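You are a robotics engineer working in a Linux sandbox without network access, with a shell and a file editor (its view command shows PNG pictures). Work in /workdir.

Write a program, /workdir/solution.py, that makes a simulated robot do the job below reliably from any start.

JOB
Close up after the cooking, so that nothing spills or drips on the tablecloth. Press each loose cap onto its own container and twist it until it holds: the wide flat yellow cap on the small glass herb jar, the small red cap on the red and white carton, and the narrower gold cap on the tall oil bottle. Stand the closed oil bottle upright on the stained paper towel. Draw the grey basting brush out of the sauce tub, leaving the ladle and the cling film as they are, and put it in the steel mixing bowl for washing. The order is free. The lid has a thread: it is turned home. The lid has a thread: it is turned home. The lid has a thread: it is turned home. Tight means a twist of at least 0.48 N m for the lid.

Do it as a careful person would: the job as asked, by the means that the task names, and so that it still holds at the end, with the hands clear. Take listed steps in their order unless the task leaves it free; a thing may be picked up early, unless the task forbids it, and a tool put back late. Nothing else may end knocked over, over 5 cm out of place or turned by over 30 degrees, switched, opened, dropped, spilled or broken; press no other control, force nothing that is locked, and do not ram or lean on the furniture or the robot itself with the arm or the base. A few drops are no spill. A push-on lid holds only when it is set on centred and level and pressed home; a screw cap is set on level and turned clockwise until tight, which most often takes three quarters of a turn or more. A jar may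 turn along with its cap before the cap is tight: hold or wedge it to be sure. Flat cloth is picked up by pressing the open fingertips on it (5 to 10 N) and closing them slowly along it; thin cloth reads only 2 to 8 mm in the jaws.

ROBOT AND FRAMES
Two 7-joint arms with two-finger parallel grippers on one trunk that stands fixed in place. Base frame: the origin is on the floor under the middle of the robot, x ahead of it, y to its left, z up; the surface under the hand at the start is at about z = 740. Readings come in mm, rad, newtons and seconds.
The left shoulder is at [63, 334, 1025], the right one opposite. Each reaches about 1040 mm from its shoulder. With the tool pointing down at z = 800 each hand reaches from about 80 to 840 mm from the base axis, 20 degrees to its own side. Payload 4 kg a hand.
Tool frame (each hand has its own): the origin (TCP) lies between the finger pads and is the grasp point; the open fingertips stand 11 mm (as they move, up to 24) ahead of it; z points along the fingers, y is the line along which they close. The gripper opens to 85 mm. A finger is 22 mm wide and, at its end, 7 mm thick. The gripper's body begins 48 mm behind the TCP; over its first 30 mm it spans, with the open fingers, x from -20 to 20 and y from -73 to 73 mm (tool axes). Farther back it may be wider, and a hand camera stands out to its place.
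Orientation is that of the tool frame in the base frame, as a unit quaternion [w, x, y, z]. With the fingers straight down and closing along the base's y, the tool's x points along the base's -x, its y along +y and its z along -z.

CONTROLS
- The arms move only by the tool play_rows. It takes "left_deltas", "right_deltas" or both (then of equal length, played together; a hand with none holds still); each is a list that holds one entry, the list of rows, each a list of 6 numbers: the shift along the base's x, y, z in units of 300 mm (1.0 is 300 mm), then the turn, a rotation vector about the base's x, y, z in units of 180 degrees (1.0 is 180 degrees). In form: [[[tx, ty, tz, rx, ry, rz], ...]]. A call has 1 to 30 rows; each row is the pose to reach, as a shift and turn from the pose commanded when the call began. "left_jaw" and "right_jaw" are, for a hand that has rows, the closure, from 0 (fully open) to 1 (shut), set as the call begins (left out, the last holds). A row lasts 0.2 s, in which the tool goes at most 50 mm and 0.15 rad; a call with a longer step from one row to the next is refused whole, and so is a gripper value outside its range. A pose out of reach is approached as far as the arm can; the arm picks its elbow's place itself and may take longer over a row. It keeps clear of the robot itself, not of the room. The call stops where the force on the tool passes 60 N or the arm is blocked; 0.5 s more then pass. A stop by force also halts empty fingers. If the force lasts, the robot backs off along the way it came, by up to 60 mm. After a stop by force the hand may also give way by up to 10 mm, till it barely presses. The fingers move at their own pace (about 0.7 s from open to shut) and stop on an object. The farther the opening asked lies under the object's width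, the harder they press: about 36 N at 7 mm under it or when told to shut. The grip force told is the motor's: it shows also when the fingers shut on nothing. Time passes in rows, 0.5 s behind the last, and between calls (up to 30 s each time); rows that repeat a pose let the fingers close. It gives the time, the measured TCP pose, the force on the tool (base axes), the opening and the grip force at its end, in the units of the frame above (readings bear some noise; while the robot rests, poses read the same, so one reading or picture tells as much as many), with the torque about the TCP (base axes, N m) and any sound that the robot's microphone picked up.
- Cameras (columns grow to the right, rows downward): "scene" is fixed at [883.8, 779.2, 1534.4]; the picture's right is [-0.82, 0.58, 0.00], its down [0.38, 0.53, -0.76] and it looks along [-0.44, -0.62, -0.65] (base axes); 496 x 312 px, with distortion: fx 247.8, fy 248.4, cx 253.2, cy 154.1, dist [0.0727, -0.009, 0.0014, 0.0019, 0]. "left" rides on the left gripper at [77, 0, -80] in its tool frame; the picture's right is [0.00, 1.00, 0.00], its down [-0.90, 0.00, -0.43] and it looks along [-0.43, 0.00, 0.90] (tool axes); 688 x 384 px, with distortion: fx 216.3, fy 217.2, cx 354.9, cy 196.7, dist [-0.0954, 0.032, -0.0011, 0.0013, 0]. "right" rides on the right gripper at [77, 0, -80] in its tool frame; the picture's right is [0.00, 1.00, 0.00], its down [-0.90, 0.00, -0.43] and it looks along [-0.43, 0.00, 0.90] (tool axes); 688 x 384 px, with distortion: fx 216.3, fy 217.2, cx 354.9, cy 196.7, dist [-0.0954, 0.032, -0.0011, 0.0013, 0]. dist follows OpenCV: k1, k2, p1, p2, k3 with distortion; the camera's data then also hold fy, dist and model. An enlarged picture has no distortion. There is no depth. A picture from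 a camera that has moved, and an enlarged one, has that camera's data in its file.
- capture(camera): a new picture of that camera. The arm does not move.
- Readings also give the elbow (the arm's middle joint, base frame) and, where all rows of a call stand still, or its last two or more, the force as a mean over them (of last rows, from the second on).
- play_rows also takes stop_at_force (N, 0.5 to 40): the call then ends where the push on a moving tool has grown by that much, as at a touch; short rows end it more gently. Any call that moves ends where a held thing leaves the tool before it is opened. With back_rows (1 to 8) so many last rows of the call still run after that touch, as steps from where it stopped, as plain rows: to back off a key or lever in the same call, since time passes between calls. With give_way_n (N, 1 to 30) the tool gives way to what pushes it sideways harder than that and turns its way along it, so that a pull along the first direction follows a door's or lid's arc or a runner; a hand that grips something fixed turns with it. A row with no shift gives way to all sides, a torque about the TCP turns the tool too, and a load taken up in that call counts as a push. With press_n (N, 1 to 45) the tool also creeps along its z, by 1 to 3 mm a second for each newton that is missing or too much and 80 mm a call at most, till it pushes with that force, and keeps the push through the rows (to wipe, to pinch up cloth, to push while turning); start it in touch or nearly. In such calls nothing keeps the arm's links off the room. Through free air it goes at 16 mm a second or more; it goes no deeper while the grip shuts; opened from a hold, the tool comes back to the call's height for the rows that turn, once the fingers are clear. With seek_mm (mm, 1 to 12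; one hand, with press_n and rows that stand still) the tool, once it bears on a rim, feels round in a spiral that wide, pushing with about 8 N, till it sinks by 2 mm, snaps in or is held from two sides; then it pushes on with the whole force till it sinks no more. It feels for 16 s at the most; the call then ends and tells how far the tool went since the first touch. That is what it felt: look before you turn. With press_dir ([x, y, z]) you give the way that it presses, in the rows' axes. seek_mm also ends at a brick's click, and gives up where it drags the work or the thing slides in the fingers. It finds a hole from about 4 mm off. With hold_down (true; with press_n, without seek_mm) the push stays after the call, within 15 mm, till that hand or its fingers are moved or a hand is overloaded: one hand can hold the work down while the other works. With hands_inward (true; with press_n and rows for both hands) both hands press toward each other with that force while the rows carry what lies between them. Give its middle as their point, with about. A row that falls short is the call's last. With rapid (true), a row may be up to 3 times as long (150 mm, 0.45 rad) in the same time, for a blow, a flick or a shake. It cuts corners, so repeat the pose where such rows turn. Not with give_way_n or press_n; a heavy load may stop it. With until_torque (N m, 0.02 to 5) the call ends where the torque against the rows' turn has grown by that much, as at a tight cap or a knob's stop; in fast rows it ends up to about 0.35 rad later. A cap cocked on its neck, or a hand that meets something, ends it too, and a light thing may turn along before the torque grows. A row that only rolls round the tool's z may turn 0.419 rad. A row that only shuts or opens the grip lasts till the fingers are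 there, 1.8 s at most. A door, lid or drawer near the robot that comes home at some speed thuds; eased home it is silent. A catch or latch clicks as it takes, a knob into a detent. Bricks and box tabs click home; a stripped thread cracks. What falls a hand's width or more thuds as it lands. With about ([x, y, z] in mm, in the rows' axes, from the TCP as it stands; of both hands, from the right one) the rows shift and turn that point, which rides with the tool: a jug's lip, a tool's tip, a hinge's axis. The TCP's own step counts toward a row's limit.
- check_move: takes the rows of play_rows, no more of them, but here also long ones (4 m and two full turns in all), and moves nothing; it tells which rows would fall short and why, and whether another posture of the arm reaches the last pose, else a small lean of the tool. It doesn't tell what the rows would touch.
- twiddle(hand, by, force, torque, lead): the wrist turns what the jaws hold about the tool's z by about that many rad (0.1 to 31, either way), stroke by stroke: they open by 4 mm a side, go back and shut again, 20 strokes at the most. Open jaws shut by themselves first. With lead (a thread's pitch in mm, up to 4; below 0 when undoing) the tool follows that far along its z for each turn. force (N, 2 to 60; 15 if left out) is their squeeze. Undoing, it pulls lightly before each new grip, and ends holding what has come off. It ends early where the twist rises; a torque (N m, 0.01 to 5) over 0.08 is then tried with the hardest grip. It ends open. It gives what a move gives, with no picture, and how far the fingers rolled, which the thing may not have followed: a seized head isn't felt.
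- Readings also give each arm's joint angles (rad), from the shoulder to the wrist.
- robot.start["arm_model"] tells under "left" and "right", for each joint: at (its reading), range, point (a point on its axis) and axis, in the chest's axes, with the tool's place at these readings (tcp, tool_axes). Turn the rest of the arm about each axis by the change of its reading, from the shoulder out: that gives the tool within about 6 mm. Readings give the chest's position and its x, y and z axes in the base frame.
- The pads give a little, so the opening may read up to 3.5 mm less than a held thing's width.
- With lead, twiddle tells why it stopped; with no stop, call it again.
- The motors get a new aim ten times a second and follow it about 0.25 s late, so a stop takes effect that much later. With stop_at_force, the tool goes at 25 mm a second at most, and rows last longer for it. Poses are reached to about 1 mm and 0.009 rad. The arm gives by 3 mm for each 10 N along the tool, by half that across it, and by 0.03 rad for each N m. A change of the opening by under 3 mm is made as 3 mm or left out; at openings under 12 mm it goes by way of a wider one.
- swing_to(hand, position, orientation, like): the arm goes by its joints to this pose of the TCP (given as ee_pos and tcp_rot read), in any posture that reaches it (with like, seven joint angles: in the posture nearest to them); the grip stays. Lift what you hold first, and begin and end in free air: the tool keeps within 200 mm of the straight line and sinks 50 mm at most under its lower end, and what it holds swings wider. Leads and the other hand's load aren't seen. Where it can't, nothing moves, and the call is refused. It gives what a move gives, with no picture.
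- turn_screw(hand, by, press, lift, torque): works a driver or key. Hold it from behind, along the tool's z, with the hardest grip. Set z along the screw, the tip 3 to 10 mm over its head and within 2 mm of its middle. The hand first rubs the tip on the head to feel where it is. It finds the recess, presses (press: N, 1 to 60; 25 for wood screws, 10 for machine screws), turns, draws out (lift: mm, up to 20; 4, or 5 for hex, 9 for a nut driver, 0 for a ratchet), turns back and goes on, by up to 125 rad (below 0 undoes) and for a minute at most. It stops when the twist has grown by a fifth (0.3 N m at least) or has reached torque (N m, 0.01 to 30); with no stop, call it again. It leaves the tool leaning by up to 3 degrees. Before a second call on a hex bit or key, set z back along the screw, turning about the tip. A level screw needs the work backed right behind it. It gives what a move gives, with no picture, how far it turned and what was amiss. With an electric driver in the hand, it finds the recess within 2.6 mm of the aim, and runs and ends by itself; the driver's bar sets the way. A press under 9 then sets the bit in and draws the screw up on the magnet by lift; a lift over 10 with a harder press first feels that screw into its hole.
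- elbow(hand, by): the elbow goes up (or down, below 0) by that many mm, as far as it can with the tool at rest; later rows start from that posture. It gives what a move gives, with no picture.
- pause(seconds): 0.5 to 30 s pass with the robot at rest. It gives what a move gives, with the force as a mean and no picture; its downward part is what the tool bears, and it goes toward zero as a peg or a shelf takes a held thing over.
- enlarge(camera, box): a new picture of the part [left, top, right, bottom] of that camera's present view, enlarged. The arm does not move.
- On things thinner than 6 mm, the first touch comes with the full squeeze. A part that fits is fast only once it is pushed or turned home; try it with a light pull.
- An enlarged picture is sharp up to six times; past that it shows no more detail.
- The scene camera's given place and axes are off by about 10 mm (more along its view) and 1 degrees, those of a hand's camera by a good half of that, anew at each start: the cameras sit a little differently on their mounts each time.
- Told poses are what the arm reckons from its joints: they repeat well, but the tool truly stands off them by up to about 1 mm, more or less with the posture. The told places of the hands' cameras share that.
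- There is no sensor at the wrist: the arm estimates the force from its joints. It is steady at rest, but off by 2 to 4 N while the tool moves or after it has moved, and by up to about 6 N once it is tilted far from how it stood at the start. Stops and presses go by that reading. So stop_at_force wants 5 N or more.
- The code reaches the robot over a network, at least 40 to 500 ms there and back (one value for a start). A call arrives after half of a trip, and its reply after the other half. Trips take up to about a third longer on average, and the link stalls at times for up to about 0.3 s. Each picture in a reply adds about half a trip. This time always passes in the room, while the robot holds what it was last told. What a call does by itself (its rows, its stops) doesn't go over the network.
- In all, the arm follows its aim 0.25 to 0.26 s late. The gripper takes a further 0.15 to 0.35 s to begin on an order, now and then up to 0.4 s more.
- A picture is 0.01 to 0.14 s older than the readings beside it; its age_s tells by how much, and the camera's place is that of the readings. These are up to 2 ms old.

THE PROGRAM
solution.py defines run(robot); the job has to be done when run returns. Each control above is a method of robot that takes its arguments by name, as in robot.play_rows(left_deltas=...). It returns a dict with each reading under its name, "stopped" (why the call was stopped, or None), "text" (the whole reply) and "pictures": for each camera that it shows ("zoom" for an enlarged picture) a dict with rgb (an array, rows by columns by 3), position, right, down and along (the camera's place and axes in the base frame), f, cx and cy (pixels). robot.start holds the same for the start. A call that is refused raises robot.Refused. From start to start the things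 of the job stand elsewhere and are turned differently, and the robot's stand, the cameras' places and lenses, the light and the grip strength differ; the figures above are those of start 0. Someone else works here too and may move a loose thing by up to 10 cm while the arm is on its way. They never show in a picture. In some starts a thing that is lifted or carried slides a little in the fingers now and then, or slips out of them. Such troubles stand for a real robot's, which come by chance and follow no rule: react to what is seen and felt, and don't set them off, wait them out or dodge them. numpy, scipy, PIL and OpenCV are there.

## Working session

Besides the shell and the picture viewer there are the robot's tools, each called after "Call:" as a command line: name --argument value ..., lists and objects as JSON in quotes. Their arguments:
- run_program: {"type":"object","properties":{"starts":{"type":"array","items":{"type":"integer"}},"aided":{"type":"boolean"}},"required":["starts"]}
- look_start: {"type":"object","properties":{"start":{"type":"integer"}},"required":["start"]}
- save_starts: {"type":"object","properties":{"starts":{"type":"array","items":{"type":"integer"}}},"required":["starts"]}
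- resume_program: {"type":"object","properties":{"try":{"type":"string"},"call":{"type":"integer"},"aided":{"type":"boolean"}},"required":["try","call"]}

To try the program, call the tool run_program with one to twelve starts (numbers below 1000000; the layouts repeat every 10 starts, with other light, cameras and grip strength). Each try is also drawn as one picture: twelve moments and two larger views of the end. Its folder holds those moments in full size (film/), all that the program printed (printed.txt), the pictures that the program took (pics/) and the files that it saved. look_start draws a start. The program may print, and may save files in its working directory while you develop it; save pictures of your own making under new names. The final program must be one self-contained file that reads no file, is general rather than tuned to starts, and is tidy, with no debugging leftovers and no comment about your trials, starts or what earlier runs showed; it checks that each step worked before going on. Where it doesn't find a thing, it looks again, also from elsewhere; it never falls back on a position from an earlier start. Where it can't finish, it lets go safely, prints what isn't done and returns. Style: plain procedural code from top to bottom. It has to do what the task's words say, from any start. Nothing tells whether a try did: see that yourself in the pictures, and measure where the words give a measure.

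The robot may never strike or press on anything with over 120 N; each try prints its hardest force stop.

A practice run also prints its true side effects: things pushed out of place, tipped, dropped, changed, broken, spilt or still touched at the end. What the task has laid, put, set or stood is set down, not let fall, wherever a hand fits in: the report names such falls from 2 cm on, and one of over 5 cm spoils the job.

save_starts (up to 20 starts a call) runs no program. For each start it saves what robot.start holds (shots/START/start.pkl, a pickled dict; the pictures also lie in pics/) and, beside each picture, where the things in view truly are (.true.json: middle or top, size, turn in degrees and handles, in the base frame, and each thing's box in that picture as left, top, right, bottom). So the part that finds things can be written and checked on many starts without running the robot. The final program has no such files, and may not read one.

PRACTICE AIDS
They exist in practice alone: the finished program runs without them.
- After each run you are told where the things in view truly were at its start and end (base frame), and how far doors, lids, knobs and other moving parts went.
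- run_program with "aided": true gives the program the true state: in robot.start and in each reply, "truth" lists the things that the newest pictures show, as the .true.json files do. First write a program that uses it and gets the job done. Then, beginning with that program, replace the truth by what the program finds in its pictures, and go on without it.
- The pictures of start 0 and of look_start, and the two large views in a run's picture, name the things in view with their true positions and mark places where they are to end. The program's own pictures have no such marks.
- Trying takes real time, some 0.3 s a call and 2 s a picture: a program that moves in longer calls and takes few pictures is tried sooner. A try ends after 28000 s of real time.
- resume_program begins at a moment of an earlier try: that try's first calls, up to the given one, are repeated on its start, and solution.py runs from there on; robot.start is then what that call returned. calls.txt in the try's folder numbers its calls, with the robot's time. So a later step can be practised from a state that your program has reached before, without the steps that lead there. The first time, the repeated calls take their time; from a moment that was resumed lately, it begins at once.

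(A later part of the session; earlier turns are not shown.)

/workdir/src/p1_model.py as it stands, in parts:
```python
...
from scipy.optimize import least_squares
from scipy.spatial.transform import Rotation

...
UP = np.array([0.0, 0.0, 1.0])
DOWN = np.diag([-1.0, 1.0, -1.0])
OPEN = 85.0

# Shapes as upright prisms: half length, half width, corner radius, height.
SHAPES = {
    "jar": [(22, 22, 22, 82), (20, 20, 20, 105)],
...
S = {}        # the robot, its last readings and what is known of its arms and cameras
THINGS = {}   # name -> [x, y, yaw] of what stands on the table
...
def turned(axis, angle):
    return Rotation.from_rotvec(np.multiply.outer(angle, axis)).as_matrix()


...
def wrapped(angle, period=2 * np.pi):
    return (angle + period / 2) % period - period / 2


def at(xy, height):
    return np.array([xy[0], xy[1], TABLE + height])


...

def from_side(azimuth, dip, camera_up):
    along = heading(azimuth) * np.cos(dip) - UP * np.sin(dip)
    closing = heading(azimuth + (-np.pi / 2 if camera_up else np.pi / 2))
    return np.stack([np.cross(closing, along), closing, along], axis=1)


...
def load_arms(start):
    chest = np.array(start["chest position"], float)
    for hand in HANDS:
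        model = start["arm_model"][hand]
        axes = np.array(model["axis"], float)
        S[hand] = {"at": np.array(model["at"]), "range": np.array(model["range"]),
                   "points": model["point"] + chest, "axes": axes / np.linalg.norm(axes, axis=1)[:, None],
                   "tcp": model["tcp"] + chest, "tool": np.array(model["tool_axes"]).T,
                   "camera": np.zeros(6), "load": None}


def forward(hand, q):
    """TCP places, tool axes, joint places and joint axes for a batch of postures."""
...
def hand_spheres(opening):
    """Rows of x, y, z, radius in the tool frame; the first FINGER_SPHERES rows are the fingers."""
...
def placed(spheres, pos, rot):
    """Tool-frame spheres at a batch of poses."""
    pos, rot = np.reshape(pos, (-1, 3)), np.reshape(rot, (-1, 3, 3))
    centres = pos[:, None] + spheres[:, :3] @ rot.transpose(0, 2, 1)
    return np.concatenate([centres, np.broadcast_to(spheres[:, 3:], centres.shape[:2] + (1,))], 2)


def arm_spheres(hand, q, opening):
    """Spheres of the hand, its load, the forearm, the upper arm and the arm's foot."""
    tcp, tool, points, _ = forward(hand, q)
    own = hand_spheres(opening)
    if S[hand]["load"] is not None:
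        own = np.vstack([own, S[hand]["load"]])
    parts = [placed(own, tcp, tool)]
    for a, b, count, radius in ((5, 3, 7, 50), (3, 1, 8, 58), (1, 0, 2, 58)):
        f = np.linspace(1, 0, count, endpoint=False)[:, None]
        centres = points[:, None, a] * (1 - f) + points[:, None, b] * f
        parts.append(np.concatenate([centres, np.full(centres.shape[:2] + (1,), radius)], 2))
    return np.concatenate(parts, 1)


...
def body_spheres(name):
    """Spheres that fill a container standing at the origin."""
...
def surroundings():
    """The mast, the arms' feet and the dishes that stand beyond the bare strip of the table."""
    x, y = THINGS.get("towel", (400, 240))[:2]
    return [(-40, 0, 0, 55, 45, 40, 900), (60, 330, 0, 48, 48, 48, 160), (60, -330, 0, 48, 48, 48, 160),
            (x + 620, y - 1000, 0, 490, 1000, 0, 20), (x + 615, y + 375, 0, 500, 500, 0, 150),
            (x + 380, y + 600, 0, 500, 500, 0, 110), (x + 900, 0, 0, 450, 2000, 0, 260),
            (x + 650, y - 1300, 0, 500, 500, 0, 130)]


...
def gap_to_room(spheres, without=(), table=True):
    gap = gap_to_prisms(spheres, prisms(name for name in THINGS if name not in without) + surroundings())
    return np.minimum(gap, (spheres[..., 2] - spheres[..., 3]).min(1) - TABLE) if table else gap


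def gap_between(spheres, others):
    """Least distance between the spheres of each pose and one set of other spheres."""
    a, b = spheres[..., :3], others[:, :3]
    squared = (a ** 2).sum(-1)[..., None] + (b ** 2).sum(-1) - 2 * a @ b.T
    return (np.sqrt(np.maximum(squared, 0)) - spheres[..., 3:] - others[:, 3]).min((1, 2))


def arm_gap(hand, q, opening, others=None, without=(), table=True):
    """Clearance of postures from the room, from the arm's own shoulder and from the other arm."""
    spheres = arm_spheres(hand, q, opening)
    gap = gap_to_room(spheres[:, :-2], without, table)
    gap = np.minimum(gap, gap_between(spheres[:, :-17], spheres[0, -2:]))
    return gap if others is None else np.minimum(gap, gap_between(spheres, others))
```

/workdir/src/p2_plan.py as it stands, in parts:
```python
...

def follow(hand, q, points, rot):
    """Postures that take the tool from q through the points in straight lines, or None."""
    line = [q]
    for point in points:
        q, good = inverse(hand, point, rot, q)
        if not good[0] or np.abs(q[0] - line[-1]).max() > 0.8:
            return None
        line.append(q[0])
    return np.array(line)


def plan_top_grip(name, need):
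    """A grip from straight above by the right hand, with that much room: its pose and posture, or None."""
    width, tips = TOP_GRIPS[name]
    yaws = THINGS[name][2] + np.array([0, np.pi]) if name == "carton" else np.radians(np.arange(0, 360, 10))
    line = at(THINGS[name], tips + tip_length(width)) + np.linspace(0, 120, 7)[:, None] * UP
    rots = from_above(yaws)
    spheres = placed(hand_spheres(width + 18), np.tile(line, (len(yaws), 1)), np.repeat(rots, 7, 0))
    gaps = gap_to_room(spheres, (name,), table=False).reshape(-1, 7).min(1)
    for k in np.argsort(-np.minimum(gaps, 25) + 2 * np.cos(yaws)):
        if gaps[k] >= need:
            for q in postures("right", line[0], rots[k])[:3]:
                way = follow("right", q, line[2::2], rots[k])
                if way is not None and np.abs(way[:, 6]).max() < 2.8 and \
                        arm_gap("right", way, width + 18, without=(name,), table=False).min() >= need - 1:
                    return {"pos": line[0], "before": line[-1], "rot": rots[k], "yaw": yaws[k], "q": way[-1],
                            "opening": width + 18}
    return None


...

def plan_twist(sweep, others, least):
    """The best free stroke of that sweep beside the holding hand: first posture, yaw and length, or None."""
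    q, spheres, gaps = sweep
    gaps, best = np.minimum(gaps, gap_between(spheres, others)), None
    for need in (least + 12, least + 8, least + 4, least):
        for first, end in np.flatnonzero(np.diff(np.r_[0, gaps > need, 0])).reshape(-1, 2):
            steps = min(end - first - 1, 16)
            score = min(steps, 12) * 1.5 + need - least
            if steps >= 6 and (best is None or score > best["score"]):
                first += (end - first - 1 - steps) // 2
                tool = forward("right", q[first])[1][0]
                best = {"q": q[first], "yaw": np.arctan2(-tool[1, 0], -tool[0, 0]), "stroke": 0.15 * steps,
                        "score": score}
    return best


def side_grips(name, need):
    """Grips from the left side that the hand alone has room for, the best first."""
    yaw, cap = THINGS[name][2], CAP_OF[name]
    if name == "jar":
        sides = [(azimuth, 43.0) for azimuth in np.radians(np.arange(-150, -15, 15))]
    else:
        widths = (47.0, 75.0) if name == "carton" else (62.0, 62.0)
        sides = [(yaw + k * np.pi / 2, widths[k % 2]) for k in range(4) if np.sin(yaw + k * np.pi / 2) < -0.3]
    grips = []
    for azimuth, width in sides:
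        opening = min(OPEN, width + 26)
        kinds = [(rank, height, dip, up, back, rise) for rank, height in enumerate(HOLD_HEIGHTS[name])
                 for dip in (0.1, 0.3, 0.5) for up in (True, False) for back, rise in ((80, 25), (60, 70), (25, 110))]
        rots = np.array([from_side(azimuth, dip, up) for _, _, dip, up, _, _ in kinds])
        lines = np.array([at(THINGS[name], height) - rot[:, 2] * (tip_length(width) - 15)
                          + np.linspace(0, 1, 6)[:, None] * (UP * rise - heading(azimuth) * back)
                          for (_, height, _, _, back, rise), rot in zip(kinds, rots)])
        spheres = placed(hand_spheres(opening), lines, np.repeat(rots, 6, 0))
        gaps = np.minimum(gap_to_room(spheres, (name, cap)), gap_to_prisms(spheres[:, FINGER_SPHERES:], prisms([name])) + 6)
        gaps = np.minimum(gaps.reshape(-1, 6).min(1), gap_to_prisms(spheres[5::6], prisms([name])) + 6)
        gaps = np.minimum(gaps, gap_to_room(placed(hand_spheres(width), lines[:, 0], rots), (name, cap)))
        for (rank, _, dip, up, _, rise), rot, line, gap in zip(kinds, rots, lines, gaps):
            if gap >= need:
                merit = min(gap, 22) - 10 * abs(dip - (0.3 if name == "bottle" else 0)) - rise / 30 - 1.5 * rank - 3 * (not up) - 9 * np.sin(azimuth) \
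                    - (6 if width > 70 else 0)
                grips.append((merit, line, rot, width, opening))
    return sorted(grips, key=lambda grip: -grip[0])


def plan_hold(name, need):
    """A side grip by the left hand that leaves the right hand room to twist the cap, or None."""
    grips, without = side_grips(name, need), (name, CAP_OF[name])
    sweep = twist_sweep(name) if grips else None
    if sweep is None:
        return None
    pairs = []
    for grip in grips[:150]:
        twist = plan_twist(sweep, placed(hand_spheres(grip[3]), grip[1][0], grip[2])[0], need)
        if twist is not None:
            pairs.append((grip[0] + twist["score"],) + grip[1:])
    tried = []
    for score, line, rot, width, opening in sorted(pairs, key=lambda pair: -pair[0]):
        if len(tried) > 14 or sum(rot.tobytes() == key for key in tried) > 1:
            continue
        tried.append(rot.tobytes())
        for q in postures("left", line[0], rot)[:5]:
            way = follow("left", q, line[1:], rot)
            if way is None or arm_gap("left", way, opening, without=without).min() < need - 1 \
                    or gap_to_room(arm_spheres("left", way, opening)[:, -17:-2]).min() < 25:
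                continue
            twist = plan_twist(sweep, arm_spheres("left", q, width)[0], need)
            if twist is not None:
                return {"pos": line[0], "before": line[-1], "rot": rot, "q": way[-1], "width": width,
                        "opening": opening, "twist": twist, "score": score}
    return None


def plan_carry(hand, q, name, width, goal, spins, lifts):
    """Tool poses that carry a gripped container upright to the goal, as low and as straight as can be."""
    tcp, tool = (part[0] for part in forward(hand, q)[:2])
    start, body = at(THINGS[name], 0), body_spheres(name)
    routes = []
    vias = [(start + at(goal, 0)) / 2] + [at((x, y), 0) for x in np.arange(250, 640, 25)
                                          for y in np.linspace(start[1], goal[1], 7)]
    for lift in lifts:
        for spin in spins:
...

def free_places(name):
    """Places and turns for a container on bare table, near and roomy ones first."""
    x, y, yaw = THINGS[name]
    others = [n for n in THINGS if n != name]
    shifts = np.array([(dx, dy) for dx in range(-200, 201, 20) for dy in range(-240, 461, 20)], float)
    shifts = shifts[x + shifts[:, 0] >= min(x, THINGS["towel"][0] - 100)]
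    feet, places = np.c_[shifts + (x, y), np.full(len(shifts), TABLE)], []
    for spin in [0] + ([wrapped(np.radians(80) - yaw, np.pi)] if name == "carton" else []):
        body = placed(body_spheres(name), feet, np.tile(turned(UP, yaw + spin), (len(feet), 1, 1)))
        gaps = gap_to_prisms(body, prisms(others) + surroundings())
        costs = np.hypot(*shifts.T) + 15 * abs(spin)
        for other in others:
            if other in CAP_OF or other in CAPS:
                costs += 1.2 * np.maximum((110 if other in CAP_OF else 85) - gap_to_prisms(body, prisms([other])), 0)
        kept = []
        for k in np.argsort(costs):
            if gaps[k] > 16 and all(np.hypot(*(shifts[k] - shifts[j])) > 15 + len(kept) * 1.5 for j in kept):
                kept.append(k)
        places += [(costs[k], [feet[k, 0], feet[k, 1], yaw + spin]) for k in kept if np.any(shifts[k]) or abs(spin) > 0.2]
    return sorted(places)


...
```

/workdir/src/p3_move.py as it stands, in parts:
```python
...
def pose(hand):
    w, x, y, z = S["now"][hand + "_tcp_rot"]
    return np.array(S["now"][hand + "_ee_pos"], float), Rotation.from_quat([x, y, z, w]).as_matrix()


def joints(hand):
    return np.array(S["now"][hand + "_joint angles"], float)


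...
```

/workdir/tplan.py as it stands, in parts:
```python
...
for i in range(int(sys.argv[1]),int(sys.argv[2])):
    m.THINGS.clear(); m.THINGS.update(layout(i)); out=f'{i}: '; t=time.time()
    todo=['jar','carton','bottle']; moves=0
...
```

View /workdir/v/a.png

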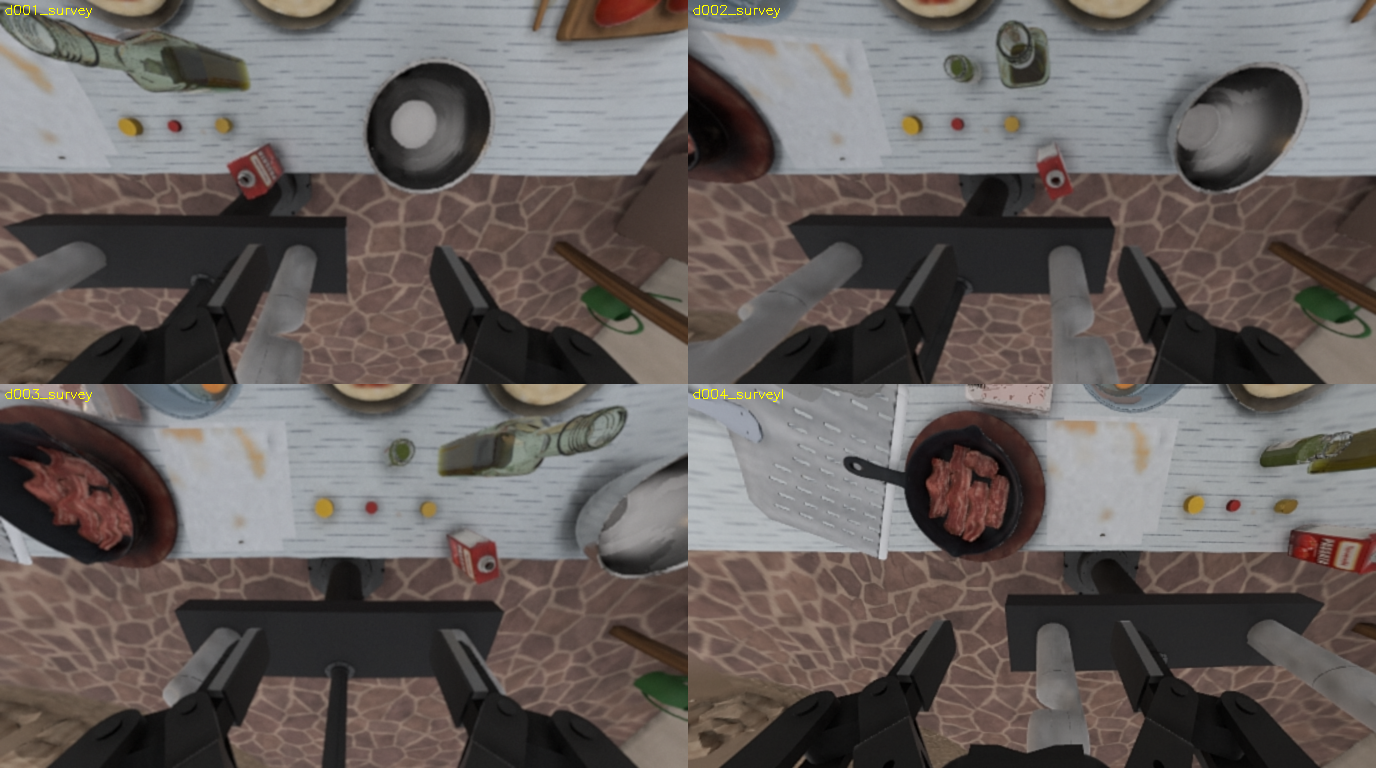

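```bash
cd /workdir && python3 - <<'E'
import pickle,numpy as np
s=pickle.load(open('shots/0/start.pkl','rb'))
print(s['arm_model']['right']['range'], s['arm_model']['right']['axis'][0], s['arm_model']['left']['axis'][0])
E
python3 - <<'E'
s=open('/workdir/src/p2_plan.py').read()
a=s.index('def plan_carry'); b=s.index('def free_places')
s=s[:a]+'''def cheapest_way(costs, first, last):
    """The cells of the cheapest way through a grid, or None."""
    cells = np.arange(costs.size).reshape(costs.shape)
    pairs = [(cells[:-1], cells[1:], 1), (cells[:, :-1], cells[:, 1:], 1),
             (cells[:-1, :-1], cells[1:, 1:], 1.41), (cells[:-1, 1:], cells[1:, :-1], 1.41)]
    a, b, length = (np.concatenate([np.broadcast_to(pair[k], pair[0].shape).ravel() for pair in pairs]) for k in range(3))
    graph = coo_matrix((length * (costs.flat[a] + costs.flat[b]), (a, b)), (costs.size, costs.size))
    totals, previous = dijkstra(graph.tocsr(), directed=False, indices=last, return_predecessors=True)
    way = [first]
    while way[-1] != last and totals[first] < 1e5:
        way.append(previous[way[-1]])
    return way if way[-1] == last else None


def plan_carry(hand, q, name, width, goal, spins, lifts):
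    """Tool poses that carry a gripped container upright to the goal, over the table and as low as can be."""
    tcp, tool = (part[0] for part in forward(hand, q)[:2])
    start, end = at(THINGS[name], 0), at(goal, 0)
    xs = np.arange(min(start[0], end[0], S["edge"] + 40) - 5, S["edge"] + 440, 10)
    ys = np.arange(min(start[1], end[1]) - 100, max(start[1], end[1]) + 100, 10)
    feet = np.array([at((x, y), 0) for x in xs for y in ys])
    first, last = (np.linalg.norm(feet - point, axis=1).argmin() for point in (start, end))
    feet[last], feet[first] = end, start
    gone, to_go = np.linalg.norm(feet - start, axis=1), np.linalg.norm(feet - end, axis=1)
    for lift in lifts:
        for spin in spins:
            spun = turned(UP, spin * (gone + 1e-6) / (gone + to_go + 1e-6))
            tcps, tools = feet + lift * UP + spun @ (tcp - start), spun @ tool
            spheres = np.concatenate([placed(body_spheres(name), feet + lift * UP, spun @ turned(UP, THINGS[name][2])),
                                      placed(hand_spheres(width), tcps, tools)], 1)
            gaps = gap_to_room(spheres, (name,), table=False)
            reach = np.linalg.norm(tcps - 310 * tools[:, :, 2] - S[hand]["points"][1], axis=1)
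            need = np.minimum(9, np.minimum(gaps[first] - 2.5 + gone / 15, gaps[last] - 2.5 + to_go / 15))
            costs = 1 + np.maximum(35 - gaps, 0) ** 2 / 150 + 1e6 * ((gaps < need) | (reach < 255) | (reach > 726))
            cells = cheapest_way(costs.reshape(len(xs), len(ys)), first, last) if gaps[last] > 2 else None
            if cells is None:
                continue
            cells = cells[:-1:2] + [last] * (1 + (first == last))
            way = follow(hand, q, tcps[cells], tools[cells])
            if way is not None and gap_to_room(arm_spheres(hand, way, width)[:, -17:-2], (name,)).min() > 15:
                return {"tcps": tcps[cells], "tools": tools[cells], "lift": lift, "spin": spin}
    return None


'''+s[b:]
s=s.replace('''def follow(hand, q, points, rot):
    """Postures that take the tool from q through the points in straight lines, or None."""
    line = [q]
    for point in points:
''','''def follow(hand, q, points, rots):
    """Postures that take the tool from q through the poses in straight lines, or None."""
    line = [q]
    for point, rot in zip(points, np.broadcast_to(rots, (len(points), 3, 3))):
''')
s=s.replace('''    shifts = shifts[x + shifts[:, 0] >= min(x, THINGS["towel"][0] - 100)]''','''    shifts = shifts[x + shifts[:, 0] >= min(x, S["edge"] + 43)]''')
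s=s.replace('''def plan_top_grip(''','''def plan_glide(hand, goal, goal_rot, goal_q, opening, others):
    """Tool poses up, across and down to the goal, no higher than needed, or None."""
    q = joints(hand)
    start, rot = pose(hand)
    tilt = Rotation.align_vectors([goal_rot[:, 2]], [rot[:, 2]])[0].as_rotvec()
    roll = Rotation.from_matrix((turned(tilt, 1.0) @ rot).T @ goal_rot).as_rotvec()[2]
    wanted = (goal_q[6] - q[6]) * np.sign(forward(hand, q)[3][0, 6] @ rot[:, 2])
    roll = wanted + wrapped(roll - wanted)
    ends = arm_gap(hand, [q, goal_q], opening, others)
    aside = np.cross(UP, goal - start) / (np.linalg.norm((goal - start)[:2]) + 1e-6)
    top = max(start[2], goal[2])
    routes = [[start, start, (start + goal) / 2, goal, goal]]
    for rise, swerve in ((0, 0), (0, 90), (0, -90), (60, 0), (60, 120), (60, -120), (130, 0), (200, 0), (280, 0)):
        a, b = np.r_[start[:2], top + rise], np.r_[goal[:2], top + rise]
        routes.append([start, a, (a + b) / 2 + swerve * aside, b, goal])
    for corners in routes:
        points, shares = [], []
        for a, b, begun, done in zip(corners, corners[1:], (0, 0, 0.5, 1), (0, 0.5, 1, 1)):
            count = int(np.ceil(max(np.linalg.norm(b - a) / 38, (done - begun) * np.hypot(roll, np.linalg.norm(tilt)) / 0.125)))
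            points += list(np.linspace(a, b, count + 1)[1:])
            shares += list(np.linspace(begun, done, count + 1)[1:])
        points, shares = np.array(points + [goal]), np.array(shares + [1.0])
        rots = turned(tilt, shares) @ rot @ turned(UP, roll * shares)
        need = np.minimum(25, np.minimum(ends[0] - 3 + np.linalg.norm(points - start, axis=1) / 12,
                                         ends[1] - 3 + np.linalg.norm(points - goal, axis=1) / 12))
        if np.any(gap_to_room(placed(hand_and_load(hand, opening), points, rots)) < need):
            continue
        way = follow(hand, q, points, rots)
        if way is not None and np.abs(way[:, 6]).max() < 2.85 and np.abs(way[-1] - goal_q).max() < 1.2 \\
                and np.all(arm_gap(hand, way[1:], opening, others) > need):
            return points, rots
    return None


def plan_top_grip(''',1)
# the holder must be able to come and go while the right hand is on the cap
s=s.replace('''            twist = plan_twist(sweep, arm_spheres("left", q, width)[0], need)
''','''            twist = plan_twist(sweep, np.vstack([arm_spheres("left", q, width)[0],
                                                 *arm_spheres("left", way[[0, 2, 5]], opening)]), need)
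''')
s=s.replace('''        twist = plan_twist(sweep, placed(hand_spheres(grip[3]), grip[1][0], grip[2])[0], need)''','''        twist = plan_twist(sweep, np.vstack(placed(hand_spheres(grip[4]), grip[1][[0, 5]], [grip[2]] * 2)), need)''')
s=s.replace('''"q": way[-1],
                            "opening": width + 18}''','''"q": way[-1],
                            "width": width, "opening": width + 18}''')
open('/workdir/src/p2_plan.py','w').write(s)

s=open('/workdir/src/p1_model.py').read()
s=s.replace('''from scipy.spatial.transform''','''from scipy.sparse import coo_matrix
from scipy.sparse.csgraph import dijkstra
from scipy.spatial.transform''')
s=s.replace('''def arm_spheres(hand, q, opening):''','''def hand_and_load(hand, opening):
    return np.vstack([hand_spheres(opening), S[hand]["load"]])


def arm_spheres(hand, q, opening):''')
s=s.replace('''    own = hand_spheres(opening)
    if S[hand]["load"] is not None:
        own = np.vstack([own, S[hand]["load"]])
    parts = [placed(own, tcp, tool)]''','''    parts = [placed(hand_and_load(hand, opening), tcp, tool)]''')
s=s.replace('"load": None}','"load": NOTHING, "grip": None}')
s=s.replace('OPEN = 85.0\n','OPEN = 85.0\nNOTHING = np.zeros((0, 4))\nCAMERA = np.array([77.0, 0.0, -80.0])\n')
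s=s.replace('''    x, y = THINGS.get("towel", (400, 240))[:2]
''','''    x, y = S["edge"] + 143, S["middle"] + 238
''')
open('/workdir/src/p1_model.py','w').write(s)
E
sed -i "s/m.THINGS.clear(); m.THINGS.update(layout(i));/m.THINGS.clear(); m.THINGS.update(layout(i)); m.S['edge']=m.THINGS['towel'][0]-143; m.S['middle']=m.THINGS['towel'][1]-238;/" tplan.py
export OMP_NUM_THREADS=1; (python3 tplan.py 0 5 > v/t1.txt 2>&1 &) ; sleep 1; python3 tplan.py 5 10; sleep 5; cat v/t1.txt
```

```text
[[-3.05433, 3.05433], [-2.19911, 2.19911], [-3.05433, 3.05433], [0.03491, 2.53073], [-3.05433, 3.05433], [-2.04204, 2.04204], [-3.05433, 3.05433]] [0.0, 0.0, 1.0] [0.0, 0.0, -1.0]
5: | for jar (True) MOVE jar [ 200. -160.    0.] | jar az-30 dip17 up z47 w43 st1.3 | for carton (False) MOVE carton [-60.  100.    0.3] | carton az-100 dip17 dn z92 w47 st1.5 | bottle az-120 dip17 up z177 w62 st1.8 carry 8 10 25s
6: | jar az-90 dip17 up z47 w43 st1.1 | for carton (True) MOVE carton [  0.  220.   -0.4] | carton az-100 dip17 dn z92 w47 st2.4 | for bottle (False) MOVE bottle [  0. -60.   0.] | bottle az-76 dip17 up z177 w62 st1.8 carry 8 -54 17s
7: | jar az-45 dip17 up z47 w43 st0.9 | carton az-68 dip6 up z70 w75 st1.9 | bottle az-84 dip17 up z177 w62 st1.8 carry 8 -6 1s
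8: | jar az-90 dip17 up z47 w43 st1.1 | carton az-90 dip29 dn z70 w75 st1.2 | bottle az-74 dip17 up z177 w62 st1.8 carry 32 -16 1s
9: | for jar (True) MOVE jar [-60.  40.   0.] | jar az-90 dip17 up z47 w43 st1.1 | carton az-90 dip29 dn z70 w75 st0.9 | bottle az-70 dip17 up z177 w62 st1.8 carry 32 -20 3s
0: | carton az-90 dip29 dn z70 w75 st1.6 | for jar (True) MOVE jar [40. 60.  0.] | jar az-105 dip17 up z47 w43 st0.9 | for bottle (False) MOVE bottle [ 80. -60.   0.] | bottle az-83 dip17 up z177 w62 st1.8 carry 8 -7 6s
1: | jar az-90 dip17 up z47 w43 st1.2 | carton az-44 dip29 dn z70 w75 st0.9 | bottle az-51 dip17 up z177 w62 st1.9 carry 32 -39 1s
2: | for jar (True) MOVE jar [180. -40.   0.] | jar az-60 dip17 up z47 w43 st1.2 | for carton (False) MOVE carton [-60.   0.   0.] | carton az-99 dip6 up z70 w75 st2.2 | bottle az-81 dip17 up z177 w62 st1.8 carry 8 -9 14s
3: | jar az-105 dip17 up z47 w43 st0.9 | for carton (False) MOVE carton [20. 40.  0.] | carton az-89 dip29 dn z73 w47 st1.3 | bottle az-114 dip17 up z177 w62 st1.8 carry 8 24 1s
4: | jar az-90 dip17 up z47 w43 st1.2 | for carton (False) MOVE carton [  0. 140.   0.] | carton az-103 dip17 dn z90 w75 st1.9 | for bottle (False) MOVE bottle [  0. -40.   0.] | bottle az-94 dip17 up z177 w62 st1.8 carry 8 4 1s
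```

```bash
cd /workdir && python3 - <<'E'
s=open('/workdir/src/p2_plan.py').read()
a=s.index('def plan_twist'); b=s.index('def side_grips')
s=s[:a]+'''def plan_twist(sweep, holding, coming, least):
    """The best free stroke of that sweep beside the holding hand, and where in it to let that hand come, or None."""
    q, spheres, gaps = sweep
    gaps, passing, best = np.minimum(gaps, gap_between(spheres, holding)), gap_between(spheres, coming), None
    for need in (least + 12, least + 8, least + 4, least):
        for first, end in np.flatnonzero(np.diff(np.r_[0, gaps > need, 0])).reshape(-1, 2):
            steps = min(end - first - 1, 16)
            first += (end - first - 1 - steps) // 2
            wait = first + np.argmax(np.minimum(passing[first:first + steps + 1], 20))
            score = min(steps, 12) * 1.5 + need - least
            if steps >= 6 and passing[wait] > least and (best is None or score > best["score"]):
                best = {"q": q[wait], "yaw": yaw_of(forward("right", q[wait])[1][0]), "stroke": 0.15 * steps,
                        "used": 0.15 * (wait - first), "score": score}
    return best


'''+s[b:]
s=s.replace('''        twist = plan_twist(sweep, np.vstack(placed(hand_spheres(grip[4]), grip[1][[0, 5]], [grip[2]] * 2)), need)''','''        _, line, rot, width, opening = grip
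        twist = plan_twist(sweep, placed(hand_spheres(width), line[0], rot)[0],
                           np.vstack(placed(hand_spheres(opening), line[[0, 2, 5]], [rot] * 3)), need)''')
s=s.replace('''            twist = plan_twist(sweep, np.vstack([arm_spheres("left", q, width)[0],
                                                 *arm_spheres("left", way[[0, 2, 5]], opening)]), need)
''','''            twist = plan_twist(sweep, arm_spheres("left", q, width)[0],
                               np.vstack(arm_spheres("left", way[[0, 2, 5]], opening)), need)
''')
open('/workdir/src/p2_plan.py','w').write(s)
s=open('/workdir/src/p1_model.py').read()
s=s.replace('''def from_side(''','''def yaw_of(rot):
    return np.arctan2(-rot[0, 1], rot[1, 1])


def from_side(''')
open('/workdir/src/p1_model.py','w').write(s)
E
export OMP_NUM_THREADS=1; (python3 tplan.py 0 5 > v/t1.txt 2>&1 &) ; sleep 1; python3 tplan.py 5 10; sleep 3; cat v/t1.txt
```

```text
5: | jar az-105 dip17 up z47 w43 st1.6 | for carton (False) MOVE carton [-40.  140.    0.3] | carton az-100 dip29 dn z73 w47 st1.2 | bottle az-120 dip17 up z177 w62 st1.8 carry 8 10 4s
6: | jar az-90 dip17 up z47 w43 st1.1 | for carton (True) MOVE carton [  0.  220.   -0.4] | carton az-100 dip29 dn z73 w47 st1.1 | for bottle (False) MOVE bottle [  0. -60.   0.] | bottle az-76 dip17 up z177 w62 st1.8 carry 8 -54 17s
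7: | jar az-75 dip17 up z47 w43 st1.6 | carton az-68 dip6 up z70 w75 st1.9 | bottle az-84 dip17 up z177 w62 st1.8 carry 8 -6 1s
8: | jar az-90 dip17 up z47 w43 st1.1 | carton az-90 dip29 dn z70 w75 st0.9 | bottle az-74 dip17 up z177 w62 st1.8 carry 32 -16 1s
9: | for jar (True) MOVE jar [-60.  40.   0.] | jar az-90 dip17 up z47 w43 st1.1 | carton az-90 dip29 dn z70 w75 st0.9 | bottle az-70 dip17 up z177 w62 st1.8 carry 32 -20 3s
0: | jar az-105 dip17 up z47 w43 st1.6 | carton az-90 dip29 dn z70 w75 st1.6 | for bottle (False) MOVE bottle [ 80. -60.   0.] | bottle az-83 dip17 up z177 w62 st1.8 carry 8 -7 2s
1: | jar az-90 dip17 up z47 w43 st1.2 | carton az-44 dip6 up z70 w75 st2.4 | bottle az-51 dip17 up z177 w62 st1.9 carry 32 -39 1s
2: | jar az-105 dip17 up z47 w43 st1.6 | for carton (False) MOVE carton [100. -20.   0.] | carton az-99 dip29 dn z90 w75 st1.2 | bottle az-81 dip17 up z177 w62 st1.8 carry 8 -9 1s
3: | jar az-105 dip17 up z47 w43 st1.6 | for carton (False) MOVE carton [20. 40.  0.] | carton az-89 dip29 dn z73 w47 st1.2 | bottle az-114 dip17 up z177 w62 st1.8 carry 8 24 2s
4: | jar az-90 dip17 up z47 w43 st1.2 | for carton (False) MOVE carton [  0. 140.   0.] | carton az-103 dip17 dn z90 w75 st1.9 | for bottle (False) MOVE bottle [  0. -40.   0.] | bottle az-94 dip17 up z177 w62 st1.8 carry 8 4 1s
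```

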